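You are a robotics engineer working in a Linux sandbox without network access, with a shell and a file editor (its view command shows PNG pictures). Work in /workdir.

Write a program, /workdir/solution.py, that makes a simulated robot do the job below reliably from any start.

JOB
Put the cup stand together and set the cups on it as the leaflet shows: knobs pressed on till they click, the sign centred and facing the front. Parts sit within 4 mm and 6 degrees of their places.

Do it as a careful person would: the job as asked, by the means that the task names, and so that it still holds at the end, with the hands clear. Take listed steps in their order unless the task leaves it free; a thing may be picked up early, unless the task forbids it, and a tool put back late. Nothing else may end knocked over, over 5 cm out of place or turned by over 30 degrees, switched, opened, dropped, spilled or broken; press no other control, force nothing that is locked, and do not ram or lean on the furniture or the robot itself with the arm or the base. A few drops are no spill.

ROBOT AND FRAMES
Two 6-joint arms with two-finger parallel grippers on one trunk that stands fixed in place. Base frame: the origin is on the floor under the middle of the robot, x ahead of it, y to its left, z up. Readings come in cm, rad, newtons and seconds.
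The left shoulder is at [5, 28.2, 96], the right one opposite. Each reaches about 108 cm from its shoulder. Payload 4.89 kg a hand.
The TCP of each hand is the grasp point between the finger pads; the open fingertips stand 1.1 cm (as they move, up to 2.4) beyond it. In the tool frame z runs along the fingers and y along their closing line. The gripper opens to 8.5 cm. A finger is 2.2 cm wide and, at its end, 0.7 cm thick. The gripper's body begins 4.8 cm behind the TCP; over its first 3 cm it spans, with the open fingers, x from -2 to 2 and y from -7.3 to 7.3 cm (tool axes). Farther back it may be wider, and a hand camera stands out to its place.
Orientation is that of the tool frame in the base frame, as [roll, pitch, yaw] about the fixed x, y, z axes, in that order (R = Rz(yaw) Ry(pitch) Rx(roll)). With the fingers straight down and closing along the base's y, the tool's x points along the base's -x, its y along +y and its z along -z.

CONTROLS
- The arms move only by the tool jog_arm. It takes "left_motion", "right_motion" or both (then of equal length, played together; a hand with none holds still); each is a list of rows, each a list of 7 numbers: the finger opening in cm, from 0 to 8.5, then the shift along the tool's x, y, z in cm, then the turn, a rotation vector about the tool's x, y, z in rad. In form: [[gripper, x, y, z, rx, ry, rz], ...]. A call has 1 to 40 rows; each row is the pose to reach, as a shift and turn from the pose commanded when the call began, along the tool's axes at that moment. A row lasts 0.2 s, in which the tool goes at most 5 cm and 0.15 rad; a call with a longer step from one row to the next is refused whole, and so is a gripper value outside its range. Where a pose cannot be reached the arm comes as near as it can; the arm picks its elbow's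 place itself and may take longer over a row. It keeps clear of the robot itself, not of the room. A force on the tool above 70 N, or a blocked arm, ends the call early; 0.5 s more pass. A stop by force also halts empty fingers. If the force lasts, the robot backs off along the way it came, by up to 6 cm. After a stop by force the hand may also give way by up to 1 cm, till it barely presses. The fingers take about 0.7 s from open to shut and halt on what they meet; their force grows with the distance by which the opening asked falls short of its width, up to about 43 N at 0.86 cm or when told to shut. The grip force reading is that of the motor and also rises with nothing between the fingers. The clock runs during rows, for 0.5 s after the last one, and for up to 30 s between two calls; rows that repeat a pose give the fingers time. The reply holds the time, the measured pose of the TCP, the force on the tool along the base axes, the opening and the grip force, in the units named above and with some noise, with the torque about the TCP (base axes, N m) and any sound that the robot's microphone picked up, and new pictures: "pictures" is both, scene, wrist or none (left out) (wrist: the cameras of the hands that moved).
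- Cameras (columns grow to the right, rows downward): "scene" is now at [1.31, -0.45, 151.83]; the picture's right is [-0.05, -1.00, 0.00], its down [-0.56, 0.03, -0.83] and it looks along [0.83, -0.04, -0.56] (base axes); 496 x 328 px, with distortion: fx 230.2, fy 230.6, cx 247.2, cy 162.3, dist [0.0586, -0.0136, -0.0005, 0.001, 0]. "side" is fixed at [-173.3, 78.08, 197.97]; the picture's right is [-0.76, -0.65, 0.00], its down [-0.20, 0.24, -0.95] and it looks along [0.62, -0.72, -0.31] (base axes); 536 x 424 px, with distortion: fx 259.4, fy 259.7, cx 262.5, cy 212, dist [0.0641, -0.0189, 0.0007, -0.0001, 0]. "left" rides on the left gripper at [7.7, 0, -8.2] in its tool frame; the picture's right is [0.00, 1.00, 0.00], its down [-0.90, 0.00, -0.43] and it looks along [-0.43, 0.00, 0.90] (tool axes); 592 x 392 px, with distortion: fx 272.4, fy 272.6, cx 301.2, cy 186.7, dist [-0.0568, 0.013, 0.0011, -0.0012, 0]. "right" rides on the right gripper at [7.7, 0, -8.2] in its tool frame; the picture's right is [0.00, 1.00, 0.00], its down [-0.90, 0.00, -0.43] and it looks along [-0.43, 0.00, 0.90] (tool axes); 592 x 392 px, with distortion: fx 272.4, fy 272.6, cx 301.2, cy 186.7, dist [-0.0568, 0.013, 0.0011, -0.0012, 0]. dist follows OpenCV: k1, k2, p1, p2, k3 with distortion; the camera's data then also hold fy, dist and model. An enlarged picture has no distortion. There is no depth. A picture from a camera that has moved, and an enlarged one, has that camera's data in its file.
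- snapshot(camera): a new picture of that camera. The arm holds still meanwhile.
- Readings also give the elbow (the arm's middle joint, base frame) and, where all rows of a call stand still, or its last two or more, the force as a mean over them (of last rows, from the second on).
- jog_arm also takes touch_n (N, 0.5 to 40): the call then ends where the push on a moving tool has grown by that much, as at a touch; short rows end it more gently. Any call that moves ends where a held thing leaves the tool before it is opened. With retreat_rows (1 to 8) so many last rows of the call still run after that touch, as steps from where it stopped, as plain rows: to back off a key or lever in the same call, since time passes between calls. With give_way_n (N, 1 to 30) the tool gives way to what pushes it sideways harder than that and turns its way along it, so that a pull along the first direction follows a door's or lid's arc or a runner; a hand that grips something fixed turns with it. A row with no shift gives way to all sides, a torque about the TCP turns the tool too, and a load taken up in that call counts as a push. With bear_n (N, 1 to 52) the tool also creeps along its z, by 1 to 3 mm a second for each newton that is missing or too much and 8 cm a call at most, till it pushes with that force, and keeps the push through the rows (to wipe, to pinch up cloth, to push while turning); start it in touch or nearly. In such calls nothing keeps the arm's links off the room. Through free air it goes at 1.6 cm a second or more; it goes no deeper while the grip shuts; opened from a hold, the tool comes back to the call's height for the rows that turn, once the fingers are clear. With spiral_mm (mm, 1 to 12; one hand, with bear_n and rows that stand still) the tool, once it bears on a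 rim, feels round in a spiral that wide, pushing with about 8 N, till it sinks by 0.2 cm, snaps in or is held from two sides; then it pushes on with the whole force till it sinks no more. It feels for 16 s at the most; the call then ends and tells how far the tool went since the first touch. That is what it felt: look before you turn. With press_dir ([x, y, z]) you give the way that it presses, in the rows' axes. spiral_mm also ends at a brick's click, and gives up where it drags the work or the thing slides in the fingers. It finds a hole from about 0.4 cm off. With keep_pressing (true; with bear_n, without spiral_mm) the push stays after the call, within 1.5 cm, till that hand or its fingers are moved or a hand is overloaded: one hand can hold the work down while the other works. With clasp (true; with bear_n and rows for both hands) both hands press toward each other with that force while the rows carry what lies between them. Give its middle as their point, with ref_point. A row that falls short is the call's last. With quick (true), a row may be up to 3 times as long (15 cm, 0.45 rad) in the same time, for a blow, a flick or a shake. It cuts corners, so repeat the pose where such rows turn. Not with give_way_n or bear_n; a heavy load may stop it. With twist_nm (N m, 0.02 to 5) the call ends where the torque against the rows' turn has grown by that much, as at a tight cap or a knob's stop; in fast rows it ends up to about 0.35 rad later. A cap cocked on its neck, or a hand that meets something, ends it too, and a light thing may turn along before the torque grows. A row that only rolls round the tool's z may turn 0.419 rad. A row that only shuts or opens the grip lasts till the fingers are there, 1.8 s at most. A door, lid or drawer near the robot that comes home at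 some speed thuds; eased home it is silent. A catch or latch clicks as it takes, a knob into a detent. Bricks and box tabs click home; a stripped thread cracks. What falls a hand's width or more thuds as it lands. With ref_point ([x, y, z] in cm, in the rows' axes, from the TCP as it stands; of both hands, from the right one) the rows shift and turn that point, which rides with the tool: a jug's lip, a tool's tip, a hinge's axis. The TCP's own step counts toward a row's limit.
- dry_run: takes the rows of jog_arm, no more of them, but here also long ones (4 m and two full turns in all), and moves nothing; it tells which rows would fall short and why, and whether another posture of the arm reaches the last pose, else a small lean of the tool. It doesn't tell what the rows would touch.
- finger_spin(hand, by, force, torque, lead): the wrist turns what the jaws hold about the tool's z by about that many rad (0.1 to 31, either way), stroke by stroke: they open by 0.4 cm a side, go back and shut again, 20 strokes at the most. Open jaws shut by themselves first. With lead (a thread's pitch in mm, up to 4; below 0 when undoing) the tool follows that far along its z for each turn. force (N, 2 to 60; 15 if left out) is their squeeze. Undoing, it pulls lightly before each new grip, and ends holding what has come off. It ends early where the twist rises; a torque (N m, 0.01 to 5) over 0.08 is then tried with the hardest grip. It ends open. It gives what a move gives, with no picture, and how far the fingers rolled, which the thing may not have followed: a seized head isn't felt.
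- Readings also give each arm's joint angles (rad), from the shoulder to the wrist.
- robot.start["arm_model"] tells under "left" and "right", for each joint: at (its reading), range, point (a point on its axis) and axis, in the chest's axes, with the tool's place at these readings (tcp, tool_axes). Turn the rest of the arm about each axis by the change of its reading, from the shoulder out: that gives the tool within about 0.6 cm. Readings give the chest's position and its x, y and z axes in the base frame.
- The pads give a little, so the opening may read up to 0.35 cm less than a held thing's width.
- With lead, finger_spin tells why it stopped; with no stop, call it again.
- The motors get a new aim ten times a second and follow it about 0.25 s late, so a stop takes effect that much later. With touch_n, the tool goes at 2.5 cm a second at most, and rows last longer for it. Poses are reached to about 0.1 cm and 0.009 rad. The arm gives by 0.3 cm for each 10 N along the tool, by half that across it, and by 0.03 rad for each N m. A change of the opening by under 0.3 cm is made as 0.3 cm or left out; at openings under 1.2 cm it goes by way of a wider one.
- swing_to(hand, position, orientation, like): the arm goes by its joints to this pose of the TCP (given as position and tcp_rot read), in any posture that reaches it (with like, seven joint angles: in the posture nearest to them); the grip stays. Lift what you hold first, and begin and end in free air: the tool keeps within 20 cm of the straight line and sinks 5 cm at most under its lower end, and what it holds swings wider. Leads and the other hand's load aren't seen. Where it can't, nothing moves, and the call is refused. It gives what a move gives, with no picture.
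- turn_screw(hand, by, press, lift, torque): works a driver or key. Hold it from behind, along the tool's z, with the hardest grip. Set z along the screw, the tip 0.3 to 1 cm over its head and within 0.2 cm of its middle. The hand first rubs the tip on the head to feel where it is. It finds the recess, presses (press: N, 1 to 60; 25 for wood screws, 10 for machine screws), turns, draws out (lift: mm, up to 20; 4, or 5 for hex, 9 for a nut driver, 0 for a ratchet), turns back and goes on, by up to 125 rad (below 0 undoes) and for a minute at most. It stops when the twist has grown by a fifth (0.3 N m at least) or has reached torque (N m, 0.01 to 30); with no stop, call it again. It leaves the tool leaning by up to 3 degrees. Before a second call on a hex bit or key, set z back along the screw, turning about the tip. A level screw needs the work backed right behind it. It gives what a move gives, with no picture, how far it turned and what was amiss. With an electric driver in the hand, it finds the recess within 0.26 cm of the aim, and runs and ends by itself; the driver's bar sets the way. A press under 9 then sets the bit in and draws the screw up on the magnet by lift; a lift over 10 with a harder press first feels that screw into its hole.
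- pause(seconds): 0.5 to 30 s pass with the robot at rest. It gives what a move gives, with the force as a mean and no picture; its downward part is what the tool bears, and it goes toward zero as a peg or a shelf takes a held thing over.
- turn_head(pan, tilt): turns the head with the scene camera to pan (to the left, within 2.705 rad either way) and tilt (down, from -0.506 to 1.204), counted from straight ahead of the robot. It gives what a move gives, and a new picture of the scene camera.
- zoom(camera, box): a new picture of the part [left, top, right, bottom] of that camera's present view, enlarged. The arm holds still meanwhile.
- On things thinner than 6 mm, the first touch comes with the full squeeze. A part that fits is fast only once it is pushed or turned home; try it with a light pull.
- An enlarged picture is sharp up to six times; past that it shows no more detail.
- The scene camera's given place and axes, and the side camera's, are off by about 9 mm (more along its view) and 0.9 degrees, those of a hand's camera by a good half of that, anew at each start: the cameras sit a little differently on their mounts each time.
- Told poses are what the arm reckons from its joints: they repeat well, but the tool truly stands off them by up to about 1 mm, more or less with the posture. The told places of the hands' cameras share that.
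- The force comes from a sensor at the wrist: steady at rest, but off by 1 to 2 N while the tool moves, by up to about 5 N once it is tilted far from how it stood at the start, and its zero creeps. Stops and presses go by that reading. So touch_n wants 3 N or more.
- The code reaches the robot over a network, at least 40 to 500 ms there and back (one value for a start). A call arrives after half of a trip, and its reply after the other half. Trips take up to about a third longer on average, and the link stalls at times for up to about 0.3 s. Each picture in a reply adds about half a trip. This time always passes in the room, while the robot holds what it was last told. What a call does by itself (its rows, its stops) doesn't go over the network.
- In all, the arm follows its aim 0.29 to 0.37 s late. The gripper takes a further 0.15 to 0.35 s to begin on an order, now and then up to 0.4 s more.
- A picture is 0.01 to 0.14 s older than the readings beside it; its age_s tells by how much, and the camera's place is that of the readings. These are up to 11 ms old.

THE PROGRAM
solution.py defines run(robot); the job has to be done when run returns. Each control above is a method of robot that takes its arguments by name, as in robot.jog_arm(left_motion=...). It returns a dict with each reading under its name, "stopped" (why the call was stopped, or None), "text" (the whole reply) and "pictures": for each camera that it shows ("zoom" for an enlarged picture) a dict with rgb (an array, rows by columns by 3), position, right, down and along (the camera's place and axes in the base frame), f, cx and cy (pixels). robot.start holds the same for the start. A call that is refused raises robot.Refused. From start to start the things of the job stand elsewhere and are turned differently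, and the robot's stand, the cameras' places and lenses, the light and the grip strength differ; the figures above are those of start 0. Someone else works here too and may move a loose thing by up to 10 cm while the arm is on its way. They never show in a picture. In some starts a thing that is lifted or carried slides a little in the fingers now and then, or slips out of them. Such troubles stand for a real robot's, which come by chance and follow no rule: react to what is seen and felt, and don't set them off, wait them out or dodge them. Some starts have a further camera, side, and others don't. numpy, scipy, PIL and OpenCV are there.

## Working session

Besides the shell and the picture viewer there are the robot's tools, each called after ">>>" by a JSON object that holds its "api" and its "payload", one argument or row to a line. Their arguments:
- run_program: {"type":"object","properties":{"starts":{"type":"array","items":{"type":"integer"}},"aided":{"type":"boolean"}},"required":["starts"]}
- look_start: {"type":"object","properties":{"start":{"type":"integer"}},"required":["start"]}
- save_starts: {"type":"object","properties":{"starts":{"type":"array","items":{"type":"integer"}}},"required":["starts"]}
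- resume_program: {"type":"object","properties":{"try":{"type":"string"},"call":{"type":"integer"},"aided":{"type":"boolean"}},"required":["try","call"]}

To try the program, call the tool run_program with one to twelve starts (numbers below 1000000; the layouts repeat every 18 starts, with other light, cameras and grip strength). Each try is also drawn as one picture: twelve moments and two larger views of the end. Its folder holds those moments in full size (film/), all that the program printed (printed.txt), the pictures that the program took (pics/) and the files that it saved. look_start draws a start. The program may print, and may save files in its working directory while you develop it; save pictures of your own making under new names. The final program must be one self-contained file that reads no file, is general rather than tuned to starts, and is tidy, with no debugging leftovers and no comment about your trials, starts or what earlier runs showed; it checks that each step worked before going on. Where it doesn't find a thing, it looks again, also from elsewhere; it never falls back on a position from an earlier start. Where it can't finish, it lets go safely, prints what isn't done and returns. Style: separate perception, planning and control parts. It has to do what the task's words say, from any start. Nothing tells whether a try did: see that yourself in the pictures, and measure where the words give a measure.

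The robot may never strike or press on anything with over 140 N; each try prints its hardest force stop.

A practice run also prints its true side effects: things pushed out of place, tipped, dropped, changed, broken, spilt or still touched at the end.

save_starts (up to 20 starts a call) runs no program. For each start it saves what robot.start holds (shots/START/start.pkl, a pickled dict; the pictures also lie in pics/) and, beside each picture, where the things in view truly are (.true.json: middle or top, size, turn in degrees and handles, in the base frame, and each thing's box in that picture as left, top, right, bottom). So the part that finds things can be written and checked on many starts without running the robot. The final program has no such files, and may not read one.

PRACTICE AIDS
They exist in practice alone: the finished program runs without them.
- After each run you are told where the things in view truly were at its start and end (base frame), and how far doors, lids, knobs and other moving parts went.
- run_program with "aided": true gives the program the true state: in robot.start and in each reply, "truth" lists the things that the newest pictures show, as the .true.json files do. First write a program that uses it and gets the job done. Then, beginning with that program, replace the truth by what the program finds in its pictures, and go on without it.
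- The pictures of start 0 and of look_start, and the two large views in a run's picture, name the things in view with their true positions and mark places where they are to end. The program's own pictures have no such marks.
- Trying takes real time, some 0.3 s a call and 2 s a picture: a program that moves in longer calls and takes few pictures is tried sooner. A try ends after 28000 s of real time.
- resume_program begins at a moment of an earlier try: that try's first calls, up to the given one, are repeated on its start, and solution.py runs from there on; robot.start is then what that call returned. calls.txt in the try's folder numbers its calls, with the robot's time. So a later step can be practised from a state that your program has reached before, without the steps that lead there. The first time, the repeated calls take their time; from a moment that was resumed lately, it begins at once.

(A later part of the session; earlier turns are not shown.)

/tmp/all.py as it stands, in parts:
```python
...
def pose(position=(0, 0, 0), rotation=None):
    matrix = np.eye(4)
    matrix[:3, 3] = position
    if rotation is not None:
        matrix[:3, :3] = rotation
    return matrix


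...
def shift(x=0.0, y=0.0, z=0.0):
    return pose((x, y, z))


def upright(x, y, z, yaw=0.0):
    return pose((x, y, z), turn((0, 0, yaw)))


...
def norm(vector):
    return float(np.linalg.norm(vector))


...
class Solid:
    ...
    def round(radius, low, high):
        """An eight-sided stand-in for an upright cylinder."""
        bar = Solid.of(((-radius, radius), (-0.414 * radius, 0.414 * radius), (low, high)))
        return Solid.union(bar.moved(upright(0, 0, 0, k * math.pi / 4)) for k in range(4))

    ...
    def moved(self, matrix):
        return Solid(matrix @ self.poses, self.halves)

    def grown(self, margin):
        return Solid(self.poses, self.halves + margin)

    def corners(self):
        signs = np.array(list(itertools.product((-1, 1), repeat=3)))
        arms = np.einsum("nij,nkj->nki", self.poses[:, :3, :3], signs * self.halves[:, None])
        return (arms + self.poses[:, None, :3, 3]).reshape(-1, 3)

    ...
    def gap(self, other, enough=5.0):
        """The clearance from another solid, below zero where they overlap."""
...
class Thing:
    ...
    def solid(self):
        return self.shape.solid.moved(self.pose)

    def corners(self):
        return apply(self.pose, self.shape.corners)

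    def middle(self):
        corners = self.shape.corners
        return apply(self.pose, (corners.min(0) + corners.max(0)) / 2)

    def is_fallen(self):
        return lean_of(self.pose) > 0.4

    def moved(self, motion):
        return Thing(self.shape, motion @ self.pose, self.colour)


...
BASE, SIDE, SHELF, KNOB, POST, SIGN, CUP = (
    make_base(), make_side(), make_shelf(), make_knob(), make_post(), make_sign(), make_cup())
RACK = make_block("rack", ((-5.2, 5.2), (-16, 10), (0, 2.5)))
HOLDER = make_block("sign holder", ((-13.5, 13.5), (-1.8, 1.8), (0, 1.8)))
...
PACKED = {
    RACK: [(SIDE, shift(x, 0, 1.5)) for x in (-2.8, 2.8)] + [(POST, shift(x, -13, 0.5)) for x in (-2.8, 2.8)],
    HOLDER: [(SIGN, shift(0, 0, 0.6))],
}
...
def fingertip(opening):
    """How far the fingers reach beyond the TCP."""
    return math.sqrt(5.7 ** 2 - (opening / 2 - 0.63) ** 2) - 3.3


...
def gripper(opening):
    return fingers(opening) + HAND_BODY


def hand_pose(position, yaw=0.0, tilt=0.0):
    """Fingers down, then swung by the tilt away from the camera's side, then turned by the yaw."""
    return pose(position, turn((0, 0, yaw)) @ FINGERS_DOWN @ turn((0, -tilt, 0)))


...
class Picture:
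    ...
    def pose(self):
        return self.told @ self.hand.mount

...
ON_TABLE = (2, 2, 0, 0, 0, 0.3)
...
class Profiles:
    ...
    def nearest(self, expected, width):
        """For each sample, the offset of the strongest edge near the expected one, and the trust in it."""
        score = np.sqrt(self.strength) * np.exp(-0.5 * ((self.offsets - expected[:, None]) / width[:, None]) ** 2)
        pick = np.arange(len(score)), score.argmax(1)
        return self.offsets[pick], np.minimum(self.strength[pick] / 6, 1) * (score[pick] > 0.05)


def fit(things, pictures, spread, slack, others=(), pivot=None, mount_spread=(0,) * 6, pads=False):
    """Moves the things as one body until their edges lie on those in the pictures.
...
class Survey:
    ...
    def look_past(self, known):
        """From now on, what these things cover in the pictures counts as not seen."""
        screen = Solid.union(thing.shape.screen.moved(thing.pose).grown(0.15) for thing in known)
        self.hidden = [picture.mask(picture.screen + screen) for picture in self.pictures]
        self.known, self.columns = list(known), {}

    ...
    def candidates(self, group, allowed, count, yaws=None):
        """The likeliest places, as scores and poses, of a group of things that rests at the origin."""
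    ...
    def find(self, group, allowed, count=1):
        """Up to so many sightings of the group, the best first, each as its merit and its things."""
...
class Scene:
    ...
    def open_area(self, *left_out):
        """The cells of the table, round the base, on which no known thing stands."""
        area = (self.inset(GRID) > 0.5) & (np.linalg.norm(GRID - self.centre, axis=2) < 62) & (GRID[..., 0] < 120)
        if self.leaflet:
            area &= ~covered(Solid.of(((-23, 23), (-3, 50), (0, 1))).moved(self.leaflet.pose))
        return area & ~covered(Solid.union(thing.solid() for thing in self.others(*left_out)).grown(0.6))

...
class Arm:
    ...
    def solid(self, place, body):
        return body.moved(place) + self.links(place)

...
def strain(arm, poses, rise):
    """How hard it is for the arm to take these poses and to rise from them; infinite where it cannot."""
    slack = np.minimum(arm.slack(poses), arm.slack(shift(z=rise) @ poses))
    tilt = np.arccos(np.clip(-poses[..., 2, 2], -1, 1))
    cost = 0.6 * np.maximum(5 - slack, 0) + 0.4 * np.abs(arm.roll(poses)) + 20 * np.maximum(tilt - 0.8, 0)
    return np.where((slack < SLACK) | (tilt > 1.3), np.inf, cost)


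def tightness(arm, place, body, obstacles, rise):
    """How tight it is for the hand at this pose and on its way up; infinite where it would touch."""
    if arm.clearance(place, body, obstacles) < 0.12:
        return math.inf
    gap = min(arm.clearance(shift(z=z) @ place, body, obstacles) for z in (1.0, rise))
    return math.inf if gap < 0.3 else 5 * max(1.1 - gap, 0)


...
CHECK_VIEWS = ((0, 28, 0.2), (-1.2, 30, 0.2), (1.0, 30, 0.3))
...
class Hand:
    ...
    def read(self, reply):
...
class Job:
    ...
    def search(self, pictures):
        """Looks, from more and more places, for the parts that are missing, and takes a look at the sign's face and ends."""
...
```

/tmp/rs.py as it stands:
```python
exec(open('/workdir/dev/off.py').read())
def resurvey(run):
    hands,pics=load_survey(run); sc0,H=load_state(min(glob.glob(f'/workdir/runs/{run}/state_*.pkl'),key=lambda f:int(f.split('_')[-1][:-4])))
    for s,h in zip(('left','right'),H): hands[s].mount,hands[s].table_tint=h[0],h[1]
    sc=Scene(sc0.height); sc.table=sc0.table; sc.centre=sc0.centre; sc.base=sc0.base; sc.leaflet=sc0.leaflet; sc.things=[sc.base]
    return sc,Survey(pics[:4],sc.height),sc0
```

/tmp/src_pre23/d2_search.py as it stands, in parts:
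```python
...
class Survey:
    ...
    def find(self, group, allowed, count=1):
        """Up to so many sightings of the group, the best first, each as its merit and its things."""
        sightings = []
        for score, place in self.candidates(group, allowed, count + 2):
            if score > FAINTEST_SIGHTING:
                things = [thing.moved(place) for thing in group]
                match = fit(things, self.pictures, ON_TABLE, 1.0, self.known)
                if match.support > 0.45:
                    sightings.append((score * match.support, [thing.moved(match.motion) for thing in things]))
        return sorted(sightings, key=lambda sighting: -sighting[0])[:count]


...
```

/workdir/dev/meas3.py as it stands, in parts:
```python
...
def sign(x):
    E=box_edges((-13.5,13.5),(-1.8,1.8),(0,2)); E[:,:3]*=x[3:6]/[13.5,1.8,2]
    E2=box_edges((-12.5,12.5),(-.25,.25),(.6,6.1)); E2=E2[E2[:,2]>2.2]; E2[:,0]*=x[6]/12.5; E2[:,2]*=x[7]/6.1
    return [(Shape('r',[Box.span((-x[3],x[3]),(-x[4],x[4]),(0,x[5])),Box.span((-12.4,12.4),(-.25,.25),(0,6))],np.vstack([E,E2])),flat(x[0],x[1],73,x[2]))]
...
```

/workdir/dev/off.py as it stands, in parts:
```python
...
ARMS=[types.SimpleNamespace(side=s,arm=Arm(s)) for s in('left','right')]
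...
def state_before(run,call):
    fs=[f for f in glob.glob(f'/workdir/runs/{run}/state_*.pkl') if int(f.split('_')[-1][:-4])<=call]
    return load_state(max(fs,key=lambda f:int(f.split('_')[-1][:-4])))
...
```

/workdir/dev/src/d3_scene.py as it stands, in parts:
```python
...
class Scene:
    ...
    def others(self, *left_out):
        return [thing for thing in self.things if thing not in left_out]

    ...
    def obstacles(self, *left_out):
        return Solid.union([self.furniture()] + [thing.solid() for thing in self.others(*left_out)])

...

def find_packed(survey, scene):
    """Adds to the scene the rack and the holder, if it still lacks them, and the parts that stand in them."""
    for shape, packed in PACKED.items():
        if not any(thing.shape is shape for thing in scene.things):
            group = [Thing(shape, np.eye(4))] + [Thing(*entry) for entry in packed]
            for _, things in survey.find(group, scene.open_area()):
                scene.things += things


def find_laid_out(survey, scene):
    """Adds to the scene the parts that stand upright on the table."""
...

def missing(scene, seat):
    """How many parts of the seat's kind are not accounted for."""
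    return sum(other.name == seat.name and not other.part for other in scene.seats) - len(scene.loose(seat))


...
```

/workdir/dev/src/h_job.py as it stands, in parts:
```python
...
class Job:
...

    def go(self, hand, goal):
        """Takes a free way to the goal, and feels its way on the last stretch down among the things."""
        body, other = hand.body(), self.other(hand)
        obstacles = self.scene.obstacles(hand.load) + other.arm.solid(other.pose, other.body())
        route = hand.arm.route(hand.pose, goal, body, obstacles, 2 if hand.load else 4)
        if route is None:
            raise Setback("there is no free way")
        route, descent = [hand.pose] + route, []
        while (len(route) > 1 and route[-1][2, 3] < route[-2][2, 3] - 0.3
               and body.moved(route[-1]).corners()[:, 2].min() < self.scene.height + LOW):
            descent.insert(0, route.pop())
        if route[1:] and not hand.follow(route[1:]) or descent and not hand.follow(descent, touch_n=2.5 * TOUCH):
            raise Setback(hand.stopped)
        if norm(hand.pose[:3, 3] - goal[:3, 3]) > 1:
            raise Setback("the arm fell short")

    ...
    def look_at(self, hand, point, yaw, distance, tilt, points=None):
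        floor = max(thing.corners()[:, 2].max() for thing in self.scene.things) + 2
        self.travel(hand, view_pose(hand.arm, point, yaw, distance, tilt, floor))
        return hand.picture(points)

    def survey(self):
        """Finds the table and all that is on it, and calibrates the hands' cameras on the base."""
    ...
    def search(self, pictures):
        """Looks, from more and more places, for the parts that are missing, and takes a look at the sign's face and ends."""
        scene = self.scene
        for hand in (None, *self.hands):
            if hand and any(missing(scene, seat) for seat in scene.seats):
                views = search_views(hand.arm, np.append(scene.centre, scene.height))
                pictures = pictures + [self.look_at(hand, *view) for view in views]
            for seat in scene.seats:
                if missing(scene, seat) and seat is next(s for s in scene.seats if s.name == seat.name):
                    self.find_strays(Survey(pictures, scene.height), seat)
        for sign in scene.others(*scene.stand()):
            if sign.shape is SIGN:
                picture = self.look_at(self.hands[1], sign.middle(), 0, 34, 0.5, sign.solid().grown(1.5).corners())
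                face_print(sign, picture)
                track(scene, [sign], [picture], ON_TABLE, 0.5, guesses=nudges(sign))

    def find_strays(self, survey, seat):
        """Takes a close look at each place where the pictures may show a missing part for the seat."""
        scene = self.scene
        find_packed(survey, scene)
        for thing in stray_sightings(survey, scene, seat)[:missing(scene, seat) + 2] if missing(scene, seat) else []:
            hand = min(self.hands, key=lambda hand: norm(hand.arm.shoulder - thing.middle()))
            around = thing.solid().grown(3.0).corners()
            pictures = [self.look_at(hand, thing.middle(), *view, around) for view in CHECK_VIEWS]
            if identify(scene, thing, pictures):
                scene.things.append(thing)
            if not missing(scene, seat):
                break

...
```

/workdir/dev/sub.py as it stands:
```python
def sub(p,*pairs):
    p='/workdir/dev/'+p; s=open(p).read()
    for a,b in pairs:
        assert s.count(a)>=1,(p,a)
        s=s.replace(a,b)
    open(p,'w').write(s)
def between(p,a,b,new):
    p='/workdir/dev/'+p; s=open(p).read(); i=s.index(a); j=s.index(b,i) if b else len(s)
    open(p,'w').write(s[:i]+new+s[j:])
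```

```bash
cd /workdir && ls runs | tr '\n' ' ' | fold -w 200; df -h /workdir | tail -1; ls runs/023_start162 | head -20; cat > /tmp/b1.py <<'E'
exec(open('/tmp/rs.py').read())
import os,multiprocessing as mp
runs=[os.path.basename(r) for r in sorted(glob.glob('/workdir/runs/0*_start*')) if int(os.path.basename(r)[:3])>=17 and glob.glob(r+'/state_*.pkl')]
def one(run):
    try: sc,sv,sc0=resurvey(run)
    except Exception as e: return run+' '+repr(e)
    out=run
    g=[Thing(RACK,np.eye(4))]+[Thing(*e) for e in PACKED[RACK]]
    c=sv.candidates(g,sc.open_area(),2)
    out+=' rack '+' '.join(f"{s:.2f}/{fit([t.moved(P) for t in g],sv.pictures,ON_TABLE,1.0).support:.2f}" for s,P in c)
    sc.things+=sv.find(g,sc.open_area())[0][1]
    sv.look_past([t for t in sc.things if t.shape in (SIDE,POST)])
    g=[Thing(SHELF,np.eye(4))]
    c=sv.candidates(g,sc.open_area(),5)
    out+=' | shelf '+' '.join(f"{s:.2f}/{fit([t.moved(P) for t in g],sv.pictures,ON_TABLE,1.0,sv.known).support:.2f}" for s,P in c)
    for _,th in sv.find(g,sc.open_area(),3): sc.things+=th
    g=[Thing(HOLDER,np.eye(4))]+[Thing(*e) for e in PACKED[HOLDER]]
    c=sv.candidates(g,sc.open_area(),3)
    out+=' | holder '+' '.join(f"{s:.2f}/{fit([t.moved(P) for t in g],sv.pictures,ON_TABLE,1.0,sv.known).support:.2f}/{fit([t.moved(P) for t in g],sv.pictures,ON_TABLE,1.6,sv.known).support:.2f}" for s,P in c)
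    return out
cv2.setNumThreads(1)
with mp.Pool(2) as p:
    for o in p.imap(one,runs): print(o,flush=True)
E
OMP_NUM_THREADS=1 OPENBLAS_NUM_THREADS=1 timeout 560 python /tmp/b1.py
```

```text
002_start0 003_start0 004_start10 004_start14 004_start5 005_start14 006_start0 007_start0 008_start0 009_start0 010_start100 010_start101 010_start102 010_start103 010_start104 010_start105 010_start
106 010_start107 010_start108 011_start0 012_start0 013_start0 014_start0 015_start0 015_start110 015_start111 015_start112 016_start113 016_start114 016_start115 016_start116 016_start117 016_start11
8 016_start119 016_start120 016_start121 016_start122 016_start123 016_start124 017_start0 018_start113 018_start115 018_start116 018_start117 018_start119 018_start120 018_start123 018_start125 018_s
tart126 018_start127 018_start128 018_start129 019_start0 020_start115 020_start117 020_start119 020_start125 020_start129 020_start130 020_start131 020_start132 020_start133 020_start134 020_start135
 020_start136 021_start115 021_start130 021_start134 021_start137 021_start138 021_start139 021_start140 021_start141 021_start142 021_start143 021_start144 021_start145 022_start146 022_start147 022_
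start148 022_start149 022_start150 022_start151 022_start152 022_start153 022_start154 022_start155 022_start156 022_start157 023_start158 023_start159 023_start160 023_start161 023_start162 023_start
163 023_start164 023_start165 023_start166 023_start167 023_start168 023_start169 /dev/vda        252G  8.0G   74G  10% /
calls.txt
dev.log
f001_shelf.jpg
f002_shelf.jpg
f003_shelf.jpg
f004_shelf.jpg
f005_shelf.jpg
f006_shelf.jpg
f007_shelf.jpg
f008_shelf.jpg
f009_shelf.jpg
f010_shelf.jpg
f011_shelf.jpg
f012_shelf.jpg
f013_base.jpg
f014_rack.jpg
f015_signholder.jpg
f016_shelf.jpg
f017_shelf.jpg
f018_cup.jpg
018_start113 rack 0.33/0.82 0.15/0.45 | shelf 0.86/0.74 0.86/0.75 0.82/0.74 0.37/0.36 0.36/0.36 | holder 0.46/0.65/0.64 0.22/0.51/0.51 0.17/0.52/0.52
018_start115 rack 0.33/0.87 0.18/0.31 | shelf 0.84/0.72 0.84/0.74 0.84/0.72 0.36/0.37 0.34/0.39 | holder 0.43/0.72/0.72 0.23/0.46/0.45 0.16/0.50/0.47
018_start116 rack 0.36/0.88 0.17/0.25 | shelf 0.84/0.75 0.84/0.75 0.81/0.73 0.36/0.37 0.33/0.31 | holder 0.40/0.69/0.68 0.19/0.48/0.47 0.18/0.46/0.46
018_start117 rack 0.38/0.85 0.17/0.23 | shelf 0.86/0.81 0.85/0.76 0.84/0.76 0.37/0.28 0.36/0.40 | holder 0.34/0.68/0.68 0.21/0.41/0.38 0.20/0.38/0.38
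018_start119 rack 0.37/0.78 0.19/0.38 | shelf 0.84/0.74 0.83/0.74 0.80/0.78 0.34/0.36 0.33/0.38 | holder 0.42/0.61/0.61 0.23/0.34/0.35 0.18/0.41/0.41
018_start120 rack 0.37/0.84 0.17/0.29 | shelf 0.87/0.76 0.83/0.76 0.82/0.75 0.36/0.28 0.34/0.40 | holder 0.46/0.73/0.72 0.25/0.44/0.50 0.18/0.46/0.45
018_start123 rack 0.32/0.85 0.17/0.47 | shelf 0.82/0.73 0.81/0.75 0.81/0.75 0.34/0.26 0.34/0.36 | holder 0.42/0.72/0.72 0.25/0.43/0.51 0.18/0.48/0.50
018_start125 rack 0.36/0.87 0.18/0.49 | shelf 0.85/0.76 0.84/0.75 0.83/0.76 0.37/0.34 0.34/0.42 | holder 0.41/0.80/0.80 0.18/0.52/0.49 0.17/0.40/0.41
018_start126 rack 0.38/0.82 0.20/0.44 | shelf 0.87/0.73 0.85/0.75 0.83/0.78 0.38/0.24 0.37/0.30 | holder 0.39/0.50/0.50 0.19/0.37/0.36 0.17/0.36/0.36
018_start127 rack 0.34/0.87 0.17/0.46 | shelf 0.83/0.76 0.82/0.78 0.81/0.73 0.35/0.28 0.34/0.37 | holder 0.40/0.65/0.69 0.28/0.43/0.43 0.17/0.53/0.54
018_start128 rack 0.36/0.81 0.16/0.46 | shelf 0.82/0.73 0.81/0.73 0.81/0.73 0.39/0.27 0.34/0.33 | holder 0.57/0.61/0.61 0.27/0.38/0.40 0.22/0.43/0.43
020_start115 rack 0.33/0.89 0.18/0.30 | shelf 0.84/0.71 0.84/0.73 0.83/0.72 0.35/0.35 0.34/0.39 | holder 0.44/0.70/0.70 0.24/0.44/0.46 0.16/0.48/0.46
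020_start117 rack 0.38/0.86 0.17/0.53 | shelf 0.86/0.82 0.85/0.74 0.84/0.77 0.37/0.29 0.36/0.38 | holder 0.36/0.68/0.68 0.22/0.34/0.35 0.20/0.37/0.39
020_start119 rack 0.37/0.78 0.18/0.38 | shelf 0.83/0.74 0.83/0.73 0.80/0.76 0.34/0.36 0.33/0.38 | holder 0.42/0.62/0.62 0.22/0.38/0.38 0.17/0.43/0.43
020_start125 rack 0.36/0.87 0.18/0.51 | shelf 0.84/0.77 0.83/0.76 0.82/0.76 0.37/0.35 0.34/0.36 | holder 0.41/0.82/0.82 0.18/0.50/0.50 0.17/0.40/0.44
020_start129 rack 0.38/0.85 0.17/0.35 | shelf 0.85/0.74 0.83/0.76 0.82/0.77 0.38/0.27 0.34/0.33 | holder 0.38/0.61/0.61 0.22/0.45/0.45 0.17/0.41/0.40
020_start130 rack 0.37/0.87 0.19/0.58 | shelf 0.85/0.77 0.84/0.76 0.82/0.73 0.36/0.35 0.35/0.31 | holder 0.38/0.77/0.77 0.19/0.48/0.47 0.17/0.47/0.51
020_start131 rack 0.34/0.87 0.18/0.46 | shelf 0.83/0.75 0.82/0.76 0.80/0.73 0.37/0.33 0.36/0.34 | holder 0.49/0.62/0.63 0.22/0.45/0.45 0.18/0.41/0.45
020_start132 rack 0.35/0.85 0.19/0.46 | shelf 0.87/0.76 0.84/0.75 0.83/0.78 0.38/0.31 0.35/0.33 | holder 0.35/0.77/0.77 0.18/0.50/0.55 0.16/0.50/0.50
020_start133 rack 0.33/0.82 0.16/0.32 | shelf 0.82/0.73 0.81/0.74 0.81/0.70 0.35/0.39 0.34/0.32 | holder 0.41/0.65/0.65 0.20/0.39/0.39 0.18/0.42/0.44
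020_start134 rack 0.35/0.86 0.17/0.45 | shelf 0.85/0.74 0.85/0.77 0.85/0.76 0.38/0.32 0.34/0.38 | holder 0.38/0.60/0.60 0.18/0.46/0.47 0.18/0.44/0.47
020_start135 rack 0.41/0.88 0.19/0.43 | shelf 0.85/0.70 0.85/0.76 0.83/0.73 0.39/0.23 0.34/0.26 | holder 0.41/0.74/0.74 0.26/0.40/0.42 0.20/0.40/0.42
020_start136 rack 0.35/0.87 0.17/0.40 | shelf 0.87/0.77 0.85/0.75 0.83/0.73 0.41/0.29 0.35/0.33 | holder 0.33/0.73/0.73 0.18/0.54/0.55 0.17/0.39/0.41
021_start115 rack 0.33/0.87 0.18/0.42 | shelf 0.84/0.73 0.84/0.75 0.83/0.72 0.35/0.37 0.34/0.34 | holder 0.44/0.72/0.72 0.24/0.45/0.45 0.16/0.36/0.35
021_start130 rack 0.38/0.88 0.19/0.56 | shelf 0.85/0.77 0.84/0.76 0.82/0.71 0.36/0.36 0.35/0.33 | holder 0.39/0.73/0.73 0.19/0.48/0.49 0.16/0.46/0.45
021_start134 rack 0.35/0.87 0.17/0.38 | shelf 0.85/0.74 0.85/0.76 0.85/0.76 0.34/0.39 0.34/0.38 | holder 0.39/0.59/0.60 0.18/0.40/0.45 0.18/0.45/0.46
021_start137 rack 0.38/0.86 0.18/0.36 | shelf 0.85/0.75 0.85/0.75 0.84/0.78 0.34/0.37 0.34/0.39 | holder 0.38/0.65/0.65 0.22/0.39/0.40 0.19/0.39/0.38
021_start138 rack 0.35/0.84 0.16/0.42 | shelf 0.87/0.77 0.84/0.75 0.83/0.76 0.36/0.34 0.35/0.46 | holder 0.44/0.78/0.78 0.26/0.55/0.56 0.17/0.57/0.53
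021_start139 rack 0.34/0.85 0.18/0.58 | shelf 0.85/0.65 0.85/0.74 0.83/0.70 0.34/0.39 0.34/0.32 | holder 0.32/0.76/0.76 0.18/0.50/0.48 0.18/0.60/0.61
021_start140 rack 0.36/0.81 0.18/0.37 | shelf 0.84/0.74 0.84/0.76 0.81/0.75 0.37/0.29 0.35/0.28 | holder 0.39/0.80/0.80 0.21/0.48/0.51 0.18/0.45/0.44
021_start141 rack 0.35/0.85 0.16/0.46 | shelf 0.84/0.74 0.83/0.73 0.83/0.75 0.34/0.32 0.34/0.28 | holder 0.38/0.70/0.70 0.21/0.53/0.52 0.19/0.46/0.43
021_start142 rack 0.32/0.86 0.19/0.46 | shelf 0.85/0.76 0.81/0.76 0.79/0.72 0.38/0.34 0.34/0.32 | holder 0.49/0.71/0.71 0.17/0.45/0.45 0.17/0.43/0.44
021_start143 rack 0.37/0.88 0.17/0.51 | shelf 0.85/0.76 0.83/0.77 0.82/0.74 0.37/0.31 0.34/0.36 | holder 0.37/0.77/0.77 0.26/0.44/0.45 0.18/0.52/0.52
021_start144 rack 0.38/0.86 0.19/0.54 | shelf 0.88/0.77 0.86/0.75 0.84/0.79 0.37/0.29 0.37/0.31 | holder 0.31/0.66/0.66 0.19/0.43/0.44 0.17/0.44/0.40
021_start145 rack 0.35/0.86 0.19/0.53 | shelf 0.82/0.77 0.81/0.75 0.81/0.71 0.36/0.27 0.34/0.40 | holder 0.40/0.67/0.68 0.26/0.38/0.36 0.17/0.44/0.43
022_start146 rack 0.35/0.81 0.16/0.43 | shelf 0.82/0.73 0.81/0.72 0.81/0.71 0.39/0.30 0.34/0.20 | holder 0.55/0.59/0.58 0.26/0.40/0.39 0.20/0.42/0.42
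022_start147 rack 0.37/0.88 0.18/0.43 | shelf 0.83/0.75 0.82/0.77 0.81/0.76 0.38/0.32 0.34/0.36 | holder 0.39/0.65/0.64 0.19/0.50/0.50 0.19/0.49/0.49
022_start148 rack 0.39/0.91 0.18/0.55 | shelf 0.88/0.77 0.86/0.75 0.84/0.77 0.37/0.31 0.36/0.37 | holder 0.37/0.69/0.70 0.17/0.41/0.48 0.17/0.44/0.44
022_start149 rack 0.34/0.85 0.17/0.44 | shelf 0.87/0.76 0.85/0.75 0.85/0.74 0.37/0.31 0.35/0.32 | holder 0.42/0.71/0.71 0.22/0.56/0.57 0.17/0.41/0.43
022_start150 rack 0.37/0.87 0.18/0.33 | shelf 0.86/0.78 0.84/0.75 0.83/0.79 0.37/0.28 0.35/0.32 | holder 0.37/0.78/0.78 0.20/0.50/0.52 0.17/0.47/0.53
022_start151 rack 0.33/0.84 0.18/0.38 | shelf 0.81/0.75 0.79/0.75 0.79/0.72 0.34/0.37 0.34/0.38 | holder 0.47/0.69/0.69 0.24/0.40/0.41 0.18/0.46/0.46
022_start152 rack 0.36/0.86 0.19/0.39 | shelf 0.88/0.76 0.85/0.76 0.84/0.74 0.35/0.30 0.35/0.38 | holder 0.38/0.61/0.61 0.19/0.48/0.47 0.18/0.49/0.48
022_start153 rack 0.36/0.82 0.17/0.33 | shelf 0.87/0.79 0.85/0.74 0.84/0.76 0.37/0.29 0.37/0.43 | holder 0.35/0.63/0.63 0.25/0.36/0.35 0.19/0.37/0.40
022_start154 rack 0.33/0.82 0.16/0.35 | shelf 0.87/0.75 0.86/0.76 0.83/0.72 0.41/0.32 0.35/0.40 | holder 0.33/0.68/0.68 0.18/0.38/0.52 0.18/0.39/0.38
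022_start155 rack 0.36/0.87 0.19/0.46 | shelf 0.87/0.76 0.84/0.75 0.84/0.84 0.35/0.47 0.35/0.43 | holder 0.38/0.70/0.70 0.23/0.48/0.45 0.18/0.45/0.43
022_start156 rack 0.37/0.87 0.17/0.34 | shelf 0.88/0.76 0.84/0.74 0.84/0.74 0.36/0.33 0.34/0.39 | holder 0.47/0.74/0.75 0.26/0.47/0.51 0.20/0.60/0.55
022_start157 rack 0.33/0.85 0.16/0.29 | shelf 0.86/0.76 0.83/0.76 0.82/0.77 0.36/0.41 0.33/0.32 | holder 0.34/0.81/0.81 0.17/0.39/0.38 0.17/0.52/0.51
023_start158 rack 0.36/0.90 0.20/0.47 | shelf 0.83/0.74 0.81/0.80 0.79/0.75 0.37/0.30 0.34/0.31 | holder 0.40/0.76/0.75 0.20/0.51/0.52 0.17/0.44/0.42
023_start159 rack 0.34/0.82 0.15/0.42 | shelf 0.85/0.78 0.84/0.76 0.84/0.74 0.34/0.39 0.34/0.43 | holder 0.33/0.68/0.68 0.19/0.42/0.43 0.18/0.47/0.51
023_start160 rack 0.32/0.78 0.16/0.43 | shelf 0.85/0.76 0.80/0.73 0.80/0.74 0.38/0.32 0.35/0.42 | holder 0.49/0.70/0.70 0.19/0.45/0.45 0.17/0.44/0.44
023_start161 rack 0.36/0.85 0.18/0.47 | shelf 0.86/0.76 0.84/0.75 0.82/0.75 0.37/0.33 0.35/0.38 | holder 0.40/0.75/0.75 0.18/0.45/0.44 0.17/0.38/0.39
023_start162 rack 0.36/0.82 0.18/0.51 | shelf 0.84/0.75 0.84/0.79 0.84/0.76 0.38/0.28 0.36/0.31 | holder 0.35/0.44/0.54 0.20/0.40/0.40 0.18/0.48/0.48
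023_start163 rack 0.36/0.87 0.18/0.48 | shelf 0.83/0.78 0.82/0.76 0.81/0.73 0.35/0.28 0.34/0.45 | holder 0.43/0.74/0.76 0.24/0.50/0.51 0.17/0.59/0.57
023_start164 rack 0.37/0.82 0.17/0.46 | shelf 0.81/0.71 0.80/0.74 0.79/0.73 0.38/0.31 0.33/0.43 | holder 0.54/0.60/0.61 0.25/0.48/0.46 0.20/0.45/0.45
023_start165 rack 0.37/0.87 0.18/0.39 | shelf 0.81/0.77 0.81/0.76 0.80/0.74 0.39/0.30 0.35/0.29 | holder 0.37/0.65/0.65 0.19/0.56/0.56 0.17/0.41/0.44
023_start166 rack 0.38/0.89 0.18/0.51 | shelf 0.86/0.76 0.85/0.79 0.83/0.73 0.37/0.35 0.36/0.27 | holder 0.39/0.70/0.69 0.19/0.45/0.46 0.17/0.37/0.37
023_start167 rack 0.31/0.70 0.15/0.37 | shelf 0.84/0.64 0.82/0.65 0.81/0.74 0.35/0.33 0.35/0.34 | holder 0.49/0.67/0.67 0.25/0.57/0.56 0.17/0.50/0.49
023_start168 rack 0.35/0.85 0.19/0.42 | shelf 0.85/0.76 0.84/0.80 0.79/0.75 0.36/0.26 0.35/0.33 | holder 0.38/0.73/0.73 0.18/0.44/0.50 0.17/0.47/0.49
023_start169 rack 0.31/0.87 0.15/0.37 | shelf 0.85/0.73 0.83/0.77 0.83/0.74 0.35/0.38 0.35/0.41 | holder 0.42/0.75/0.75 0.21/0.50/0.49 0.16/0.57/0.57
```

```bash
cd /workdir/dev && cp -r src /tmp/src_pre24 && python - <<'E'
exec(open('sub.py').read())
between('src/d3_scene.py','def find_packed','def missing','''def find_packed(survey, scene, shape):
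    """Adds to the scene the rack or the holder, if it still lacks it, and the parts that stand in it."""
    if not any(thing.shape is shape for thing in scene.things):
        group = [Thing(shape, np.eye(4))] + [Thing(*entry) for entry in PACKED[shape]]
        for _, things in survey.find(group, scene.open_area()):
            scene.things += things
    survey.look_past([thing for thing in scene.things if thing.shape in (SIDE, POST, SIGN)])


def find_upright(survey, scene, shape):
    """Adds to the scene the parts of this shape that stand upright on the table."""
    for seat in (step[0] for step in scene.steps if step[0].shape is shape):
        for _, things in survey.find([Thing(shape, np.eye(4), seat.colour)], scene.open_area(), missing(scene, seat)):
            scene.things += things


def find_kit(survey, scene):
    """Adds to the scene what is laid out on the table.  The shelves come early, lest one be taken for the holder."""
    for shape in (RACK, SHELF, HOLDER, CUP, KNOB):
        (find_packed if shape in PACKED else find_upright)(survey, scene, shape)


''')
sub('src/d2_search.py',('if match.support > 0.45:','if match.support > 0.4:'))
sub('src/h_job.py',('''        find_packed(survey, scene)
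        find_laid_out(survey, scene)
''','''        find_kit(survey, scene)
'''),('''        find_packed(survey, scene)
        for thing in stray''','''        for shape in PACKED:
            find_packed(survey, scene, shape)
        for thing in stray'''),
('''            hand = min(self.hands, key=lambda hand: norm(hand.arm.shoulder - thing.middle()))
            around = thing.solid().grown(3.0).corners()
            pictures = [self.look_at(hand, thing.middle(), *view, around) for view in CHECK_VIEWS]
''','''            around = thing.solid().grown(3.0).corners()
            pictures = [self.look_at(self.nearest(thing), thing.middle(), *view, around) for view in CHECK_VIEWS]
'''),('self.look_at(self.hands[1], sign.middle()','self.look_at(self.nearest(sign), sign.middle()'),
('''    def go(self, hand, goal):''','''    def nearest(self, thing):
        return min(self.hands, key=lambda hand: norm(hand.arm.shoulder - thing.middle()))

    def go(self, hand, goal):'''))
E
cat > /tmp/k6.py <<'E'
exec(open('/tmp/rs.py').read())
sc,_=state_before('023_start158',386)
th=[t for t in sc.things if t.shape is KNOB and t.is_fallen()][0]
print(th.middle(),th.pose[:3,2])
for t in sc.others(th):
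    if t.solid().gap(th.solid(),9)<8: print(t.name,t.middle(),round(t.solid().gap(th.solid(),9),1))
obst=sc.obstacles(th)
for dx in (0,-.7,.7):
  print(dx)
  for yaw in np.arange(0,6.28,.2618):
    row=[]
    for tilt in (-.9,-.6,-.3,0,.3,.6,.9):
        z=.25+1.1*math.cos(tilt)+1.1*abs(math.sin(tilt)); P=upright(*th.middle()[:2],sc.height+z,yaw)@shift(dx)@hand_pose((0,0,0),0,tilt)@shift(z=1.1-fingertip(1.8))
        row.append(min(float(strain(h.arm,P,3))+tightness(h.arm,P,gripper(3.2),obst,3) for h in ARMS))
    if np.isfinite(row).any(): print(round(math.degrees(yaw)),np.array(row).round(1))
E
python /tmp/k6.py; ./show.sh 023_start158 300 400 | head -70
```

```text
[ 76.45 -16.26  73.97] [-0.83 -0.56 -0.03]
base [79.67  2.36 74.15] 3.8
rack [ 90.6  -20.03  74.4 ] -0.0
side [78.21 -7.64 80.45] 6.5
post [ 80.75 -16.74  83.15] 2.2
post [ 80.48 -22.33  83.15] 5.3
sign holder [ 70.54 -30.96  74.05] 3.3
sign [ 70.57 -30.93  76.5 ] 5.2
shelf [72.17  2.34 77.95] 4.6
shelf [78.17  2.36 81.45] 5.9
knob [78.21 -7.64 83.05] 7.2
0
-0.7
0.7
 f051_heldknob #300 sup 1.00/1.00 n 8 d [ 0.01 -0.01 0.03 -0. -0.02 0. ] OK
 f052_base #300 sup 0.95/0.88 n 72 d [-0. 0. 0. 0. 0. -0.37] OK
INSERT knob [10. 4.5 12.4]
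 #302 t758 r n31 g0.0 {'touch_n': 5.0} -> [84.22 -7.64 88.34] op 1.8 F [0.0, 0.9, 1.4] T [-0.14, 0.09, 0.04] stopped in row 23 (right hand): TOUCH
 #303 t761 r n7 g0.0 {'bear_n': 20} -> [84.25 -7.67 87.87] op 1.77 F [0.5, 1.1, 18.9] T [-0.02, 0.12, 0.04] {'heard': 'snap'}
 SEATED knob right True 2 [ 0.01 0.05 -0.35] toolx [ 0.01 -1. 0. ]
FILL knob [-10. -1.5 8.9]
BRING knob left cost 3.2 grip [0. 0. 2.64] tilt 0.00 knob [-10. -1.5 8.9]
TAKE knob left cost 3.2 grip [0. 0. 2.64] tilt 0.00
 #308 t782 l n5 g3.5 {'touch_n': 12.5} -> [76.43 38.06 80.39] op 3.47 F [0.6, -0.5, -0.7] T [0.06, 0.12, 0.0]
 f053_knob #309 sup 1.00/1.00 n 24 d [ 0.06 -0.02 0. 0. 0. -1.02] OK
 #311 t786 l n7 g3.5 {'touch_n': 5.0} -> [76.48 38.06 75.79] op 3.47 F [0.0, -0.9, -0.6] T [0.11, 0.02, 0.01]
 #315 t798 l n2 g0.0 {'touch_n': 12.5} -> [78.26 12.41 87.02] op 1.77 F [0.3, -0.8, -0.7] T [0.1, 0.08, -0.01]
LINE_UP knob [-10. -1.5 8.9]
 f054_heldknob #316 sup 1.00/1.00 n 8 d [-0. -0. 0.02 -0. -0.02 -0. ] OK
 f055_base #316 sup 0.93/0.83 n 86 d [ 0.02 -0.1 0. 0. 0. 0.39] OK
INSERT knob [-10. -1.5 8.9]
 #318 t805 l n30 g0.0 {'touch_n': 5.0} -> [78.21 12.32 84.87] op 1.77 F [-0.1, -0.7, 0.0] T [0.12, 0.05, 0.0] stopped in row 22 (left hand): TOUCH
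 #319 t807 l n7 g0.0 {'bear_n': 20} -> [78.24 12.31 84.42] op 1.71 F [-2.4, 0.9, 19.3] T [0.1, 0.14, -0.02] {'heard': 'snap'}
 SEATED knob left True 2 [ 0.02 0.08 -0.3 ] toolx [-0.01 -1. 0. ]
FILL knob [10. -1.5 8.9]
BRING knob right cost 3.6 grip [0. 0. 2.64] tilt 0.00 knob [10. -1.5 8.9]
TAKE knob right cost 3.6 grip [0. 0. 2.64] tilt 0.00
 #324 t828 r n9 g3.5 {'touch_n': 12.5} -> [ 70.98 -14.42 80.24] op 3.56 F [0.1, 0.4, -0.6] T [-0.08, 0.05, 0.04]
 f056_knob #325 sup 1.00/1.00 n 24 d [ 0. 0.05 0. 0. 0. -5.9 ] OK
 #327 t832 r n7 g3.5 {'touch_n': 5.0} -> [ 70.91 -14.4 75.85] op 3.56 F [0.3, 0.4, -0.2] T [-0.06, 0.05, 0.02]
 #330 t838 r n32 g0.0 -> [ 70.89 -14.43 90.22] op 0.0 F [0.1, 0.5, -0.9] T [-0.1, 0.02, -0.04] stopped in row 7 (right hand): the held thing left the tool {'heard': 'thud
SETBACK stopped in row 7 (right hand): the held thing left the tool; the commanded pose is now the measured one
LAY_DOWN
LAY_DOWN
LOOK_AGAIN
 f057_base #343 sup 0.91/0.83 n 2199 d [ 0.05 -0.03 0. 0. 0. -0.11] OK
 f058_rack #343 sup 0.91/0.89 n 777 d [-0.01 -0.02 0. 0. 0. -0.01] OK
 f059_signholder #343 sup 0.70/0.58 n 486 d [-0.01 0.03 0. 0. 0. -0.04] OK
 f060_cup #343 sup 0.92/0.85 n 86 d [-0.06 0.09 0. 0. 0. 0.54] OK
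 f061_cup #343 sup 0.89/0.86 n 181 d [-0.02 0. 0. 0. 0. 0.47] OK
 f062_cup #343 sup 0.86/0.79 n 148 d [-0.01 0.02 0. 0. 0. -0.33] OK
 f063_cup #343 sup 0.90/0.89 n 150 d [-0.1 -0.07 0. 0. 0. 1.91] OK
 f064_cup #343 sup 0.75/0.68 n 175 d [-0.02 0.02 0. 0. 0. 1.83] OK
 f065_cup #343 sup 0.62/0.57 n 180 d [-0.06 -0.05 0. 0. 0. -3.31] OK
 f066_knob #343 sup 1.00/1.00 n 48 d [-0.06 -0.11 0. 0. 0. 0.33] OK
 f067_knob #343 sup 1.00/1.00 n 48 d [-0.11 0.01 0. 0. 0. 0.67] OK
SEARCH
FIND_STRAYS knob [-10. 4.5 12.4]
 f068_knob #349 sup 0.92/0.80 n 70 d [ -0.08 0.17 1.9 169.49 -1.26 14.9 ] OK
 f069_knob #349 sup 0.93/0.80 n 71 d [-0. -0.01 0. -0.54 0.43 0.26] OK
 identify knob [ 75.63 -16.63 74.21 -19.24 97.96 19.25] -> [ 77.28 -15.7 74. 109.53 35.35 -107.29] True
 face 0.39041492342948914
 f070_sign #351 sup 1.00/1.00 n 110 d [-0.01 0.03 0. 0. 0. 0.05] OK
 things 23 missing [] empty 12
FILL knob [10. -1.5 8.9]
BRING knob left cost 3.9 grip [-0.22 0. 2.78] tilt 0.15 knob [10. -1.5 8.9]
TAKE knob left cost 3.9 grip [-0.22 0. 2.78] tilt 0.15
 #354 t906 l n5 g3.5 {'touch_n': 12.5} -> [72.01 40.99 80.45] op 3.56 F [0.9, -0.7, -1.4] T [0.08, 0.12, -0.01]
 f071_knob #355 sup 1.00/1.00 n 24 d [0.1 0.01 0. 0. 0. 0.15] OK
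 #357 t910 l n6 g3.5 {'touch_n': 5.0} -> [72.13 41.08 75.93] op 3.56 F [0.5, -0.8, -1.1] T [0.11, 0.09, -0.01]
 #361 t923 l n2 g0.0 {'touch_n': 12.5} -> [77.98 -7.76 87.1 ] op 1.8 F [0.7, -0.5, -0.7] T [0.05, 0.1, -0.01]
LINE_UP knob [10. -1.5 8.9]
 f072_heldknob #362 sup 1.00/1.00 n 8 d [-0.02 0. 0.02 -0. -0.01 0. ] OK
 f073_base #362 sup 0.87/0.85 n 96 d [-0.07 -0.08 0. 0. 0. -0.03] OK
INSERT knob [10. -1.5 8.9]
 #365 t932 l n30 g0.0 {'touch_n': 5.0} -> [77.86 -7.69 85.01] op 1.8 F [0.6, -0.7, 0.2] T [0.06, 0.13, 0.0] stopped in row 22 (left hand): TOUCH
 #366 t934 l n7 g0.0 {'bear_n': 20} -> [77.92 -7.68 84.55] op 1.8 F [-1.3, 0.1, 18.4] T [0.11, 0.08, -0.02] {'heard': 'snap'}
 SEATED knob left True 2 [ 0.04 0.06 -0.29] toolx [-0. -0.99 -0.15]
FILL knob [-10. -7.5 5.4]
BRING knob left cost 3.2 grip [0. 0. 2.64] tilt 0.00 knob [-10. -7.5 5.4]
TAKE knob left cost 3.2 grip [0. 0. 2.64] tilt 0.00
 #370 t948 l n3 g3.5 {'touch_n': 12.5} -> [69.94 37.09 80.27] op 3.47 F [0.6, -0.9, -1.2] T [0.13, 0.14, -0.03]
 f074_knob #371 sup 1.00/1.00 n 24 d [0.06 0.12 0. 0. 0. 4.42] OK
 #373 t952 l n7 g3.5 {'touch_n': 5.0} -> [69.9 37.19 75.8 ] op 3.47 F [0.5, -0.7, -1.0] T [0.12, 0.1, -0.01]
```

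```bash
cd /workdir/runs && for r in 016* 018* 020* 021* 023*; do python - $r <<'E'
import sys,re,os
r=sys.argv[1]
if not os.path.exists(r+'/dev.log'): sys.exit()
cur=None;ph=None;z=None
for l in open(r+'/dev.log'):
    if l.startswith(('BRING','SET_ASIDE')): cur=l.split(' cost')[0]
    if re.match('[A-Z_]+',l) and not l.startswith('SETBACK'): ph=l.split()[0]
    m=re.match(r' [#~](\d+) t(\d+) . n(\d+).*-> \[(.*?)\] op (\S+)',l)
    if m: z=m
    if m and 'left the tool' in l: print(r,cur,ph,'#'+m.group(1),re.search(r'row \d+',l).group(0) if 'row' in l else '','of',m.group(3),' '.join(m.group(4).split()),'op',m.group(5),'thud' in l)
    if l.startswith('SETBACK') and ('did not come up' in l or 'has left' in l): print(r,cur,ph,'#'+z.group(1),l[8:].strip(),' '.join(z.group(4).split()),'op',z.group(5))
E
done
```

```text
016_start113 BRING side right LIFT #130 row 15 of 15 78.84 -2.55 85.64 op 0.0 False
016_start120 BRING side right LIFT #76 row 13 of 13 83.67 -2.79 85.63 op 0.0 False
018_start117 BRING side right LIFT #133 row 6 of 7 65.03 -2.7 89.32 op 0.0 False
020_start115 BRING shelf left LIFT #230 row 7 of 37 84.42 21.28 91.54 op 3.13 True
020_start117 BRING shelf left LIFT #255 row 7 of 7 84.35 17.8 78.42 op 4.4 False
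020_start117 BRING shelf left LIFT #255 the shelf did not come up 84.35 17.8 78.42 op 4.4
021_start115 BRING shelf left LIFT #264 row 6 of 7 82.76 11.94 78.13 op 1.6 False
021_start115 BRING shelf left LIFT #264 the shelf did not come up 82.76 11.94 78.13 op 1.6
021_start115 BRING shelf left LIFT #295 row 6 of 35 82.73 11.87 87.82 op 3.16 False
021_start130 BRING shelf left LIFT #243 row 14 of 35 80.37 14.82 92.45 op 0.12 True
021_start134 BRING shelf left LIFT #237 row 7 of 7 77.76 25.69 78.17 op 3.84 False
021_start134 BRING shelf left LIFT #237 the shelf did not come up 77.76 25.69 78.17 op 3.84
021_start134 BRING shelf left LIFT #309 row 6 of 35 77.6 26.01 87.72 op 2.88 False
021_start143 BRING post right LIFT #355 row 16 of 20 82.73 -18.26 108.19 op 0.0 True
021_start145 BRING shelf left LIFT #256 row 8 of 40 80.89 31.98 92.07 op 0.48 False
023_start158 BRING knob right LIFT #330 row 7 of 32 70.89 -14.43 90.22 op 0.0 True
023_start164 BRING shelf right LIFT #195 row 6 of 40 78.3 15.39 88.96 op 0.66 False
023_start165 BRING shelf left LIFT #239 row 6 of 36 81.76 41.19 88.56 op 0.84 False
023_start166 BRING knob right LINE_UP #306 the knob has left the fingers 81.53 -12.69 86.89 op 1.47
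```

```bash
cd /workdir/runs && for r in 016* 018* 020* 021* 023*; do python - $r <<'E'
import sys,re,os
r=sys.argv[1]
if not os.path.exists(r+'/dev.log'): sys.exit()
out=[]
for l in open(r+'/dev.log'):
    m=re.match(r'  f\d+_held(\w+) #(\d+) sup (\S+) n \S+ d \[(.*?)\] (\w+)',l)
    if m:
        d=[float(x) for x in m.group(4).split()]
        if abs(d[2])>.2 or abs(d[0])>.3 or abs(d[4])>3: out.append(f"{m.group(1)}#{m.group(2)} x{d[0]} z{d[2]} r{d[4]:.0f}")
    m=re.match(r' [#~](\d+) t(\d+) . n(\d+).*-> \[(.*?)\] op (\S+)',l)
    if m and 'left the tool' in l: out.append('OUT#'+m.group(1))
if out: print(r,' | '.join(out))
E
done
```

```text
016_start113 OUT#130 | side#171 x0.07 z0.31 r-5 | side#274 x0.12 z-0.26 r2
016_start114 post#333 x0.19 z-0.36 r-3 | cup#387 x0.11 z-0.03 r-4 | cup#404 x0.24 z-0.3 r0
016_start115 knob#298 x-0.18 z0.34 r-6 | knob#300 x-0.01 z-0.12 r6
016_start116 side#209 x0.21 z-1.06 r1 | side#299 x0.56 z-1.3 r1
016_start119 knob#68 x-0.29 z0.35 r-1 | knob#270 x-0.06 z0.04 r-6 | knob#272 x-0.14 z0.2 r11 | cup#407 x-0.04 z0.25 r-13
016_start120 OUT#76 | side#117 x0.12 z1.24 r-8 | side#119 x-0.33 z1.12 r8
016_start121 knob#198 x-0.01 z0.21 r-1 | cup#415 x0.17 z-0.25 r1
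016_start122 sign#350 x-0.17 z0.26 r2 | cup#400 x0.08 z-0.39 r0 | cup#454 x0.25 z-0.33 r-0
016_start123 side#147 x0.04 z0.37 r1 | side#239 x0.25 z-0.31 r-14
016_start124 shelf#212 x0.14 z0.23 r5 | cup#401 x0.2 z-0.3 r1 | cup#455 x0.15 z-0.34 r0
018_start115 sign#386 x0.04 z0.6 r-5 | sign#421 x0.04 z0.6 r-5 | sign#460 x0.02 z0.64 r-7 | sign#498 x-0.05 z1.13 r-7
018_start117 OUT#133 | shelf#273 x0.03 z0.35 r4 | knob#352 x-0.44 z0.36 r-2 | knob#421 x0.05 z-0.03 r-12 | knob#473 x-0.02 z0.22 r-2 | post#489 x0.07 z0.23 r-0
018_start119 knob#381 x-0.1 z0.22 r-2
018_start120 cup#400 x0.27 z0.39 r-0
018_start125 post#356 x0.19 z1.11 r-1 | sign#413 x0.03 z0.87 r-2
018_start127 knob#314 x0.04 z0.24 r-2
020_start115 OUT#230 | knob#366 x-0.08 z0.21 r-1
020_start117 OUT#255 | knob#405 x-0.09 z0.22 r-2
020_start125 side#153 x0.26 z1.33 r0 | side#194 x0.0 z0.3 r-4
020_start130 post#752 x-0.39 z0.17 r3 | post#891 x0.11 z-0.32 r2
020_start131 post#445 x0.08 z0.3 r1
021_start115 knob#108 x-0.07 z0.39 r-4 | OUT#264 | OUT#295 | cup#667 x0.15 z-0.22 r-1
021_start130 knob#59 x-0.01 z0.44 r-5 | OUT#243 | shelf#282 x-0.16 z0.13 r4
021_start134 knob#45 x-0.21 z-0.53 r3 | OUT#237 | OUT#309
021_start138 side#157 x0.03 z0.13 r-3 | cup#502 x0.23 z0.28 r0
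021_start141 side#133 x0.14 z0.24 r-3 | cup#414 x0.01 z-0.22 r0
021_start143 shelf#165 x-0.11 z0.23 r4 | OUT#355
021_start144 knob#78 x0.08 z-0.01 r-5 | knob#376 x-0.13 z0.23 r-2 | post#731 x-0.23 z0.01 r4 | cup#980 x0.14 z-0.25 r0
021_start145 side#140 x0.09 z0.05 r-3 | OUT#256
023_start158 OUT#330
023_start164 OUT#195 | post#340 x-0.03 z0.27 r2
023_start165 side#210 x0.17 z2.36 r-0 | OUT#239
023_start166 side#159 x0.14 z0.32 r-4 | shelf#193 x0.08 z0.23 r4 | knob#253 x-0.25 z0.25 r-0
023_start169 side#195 x0.09 z0.25 r-3 | shelf#227 x0.09 z0.6 r0
```

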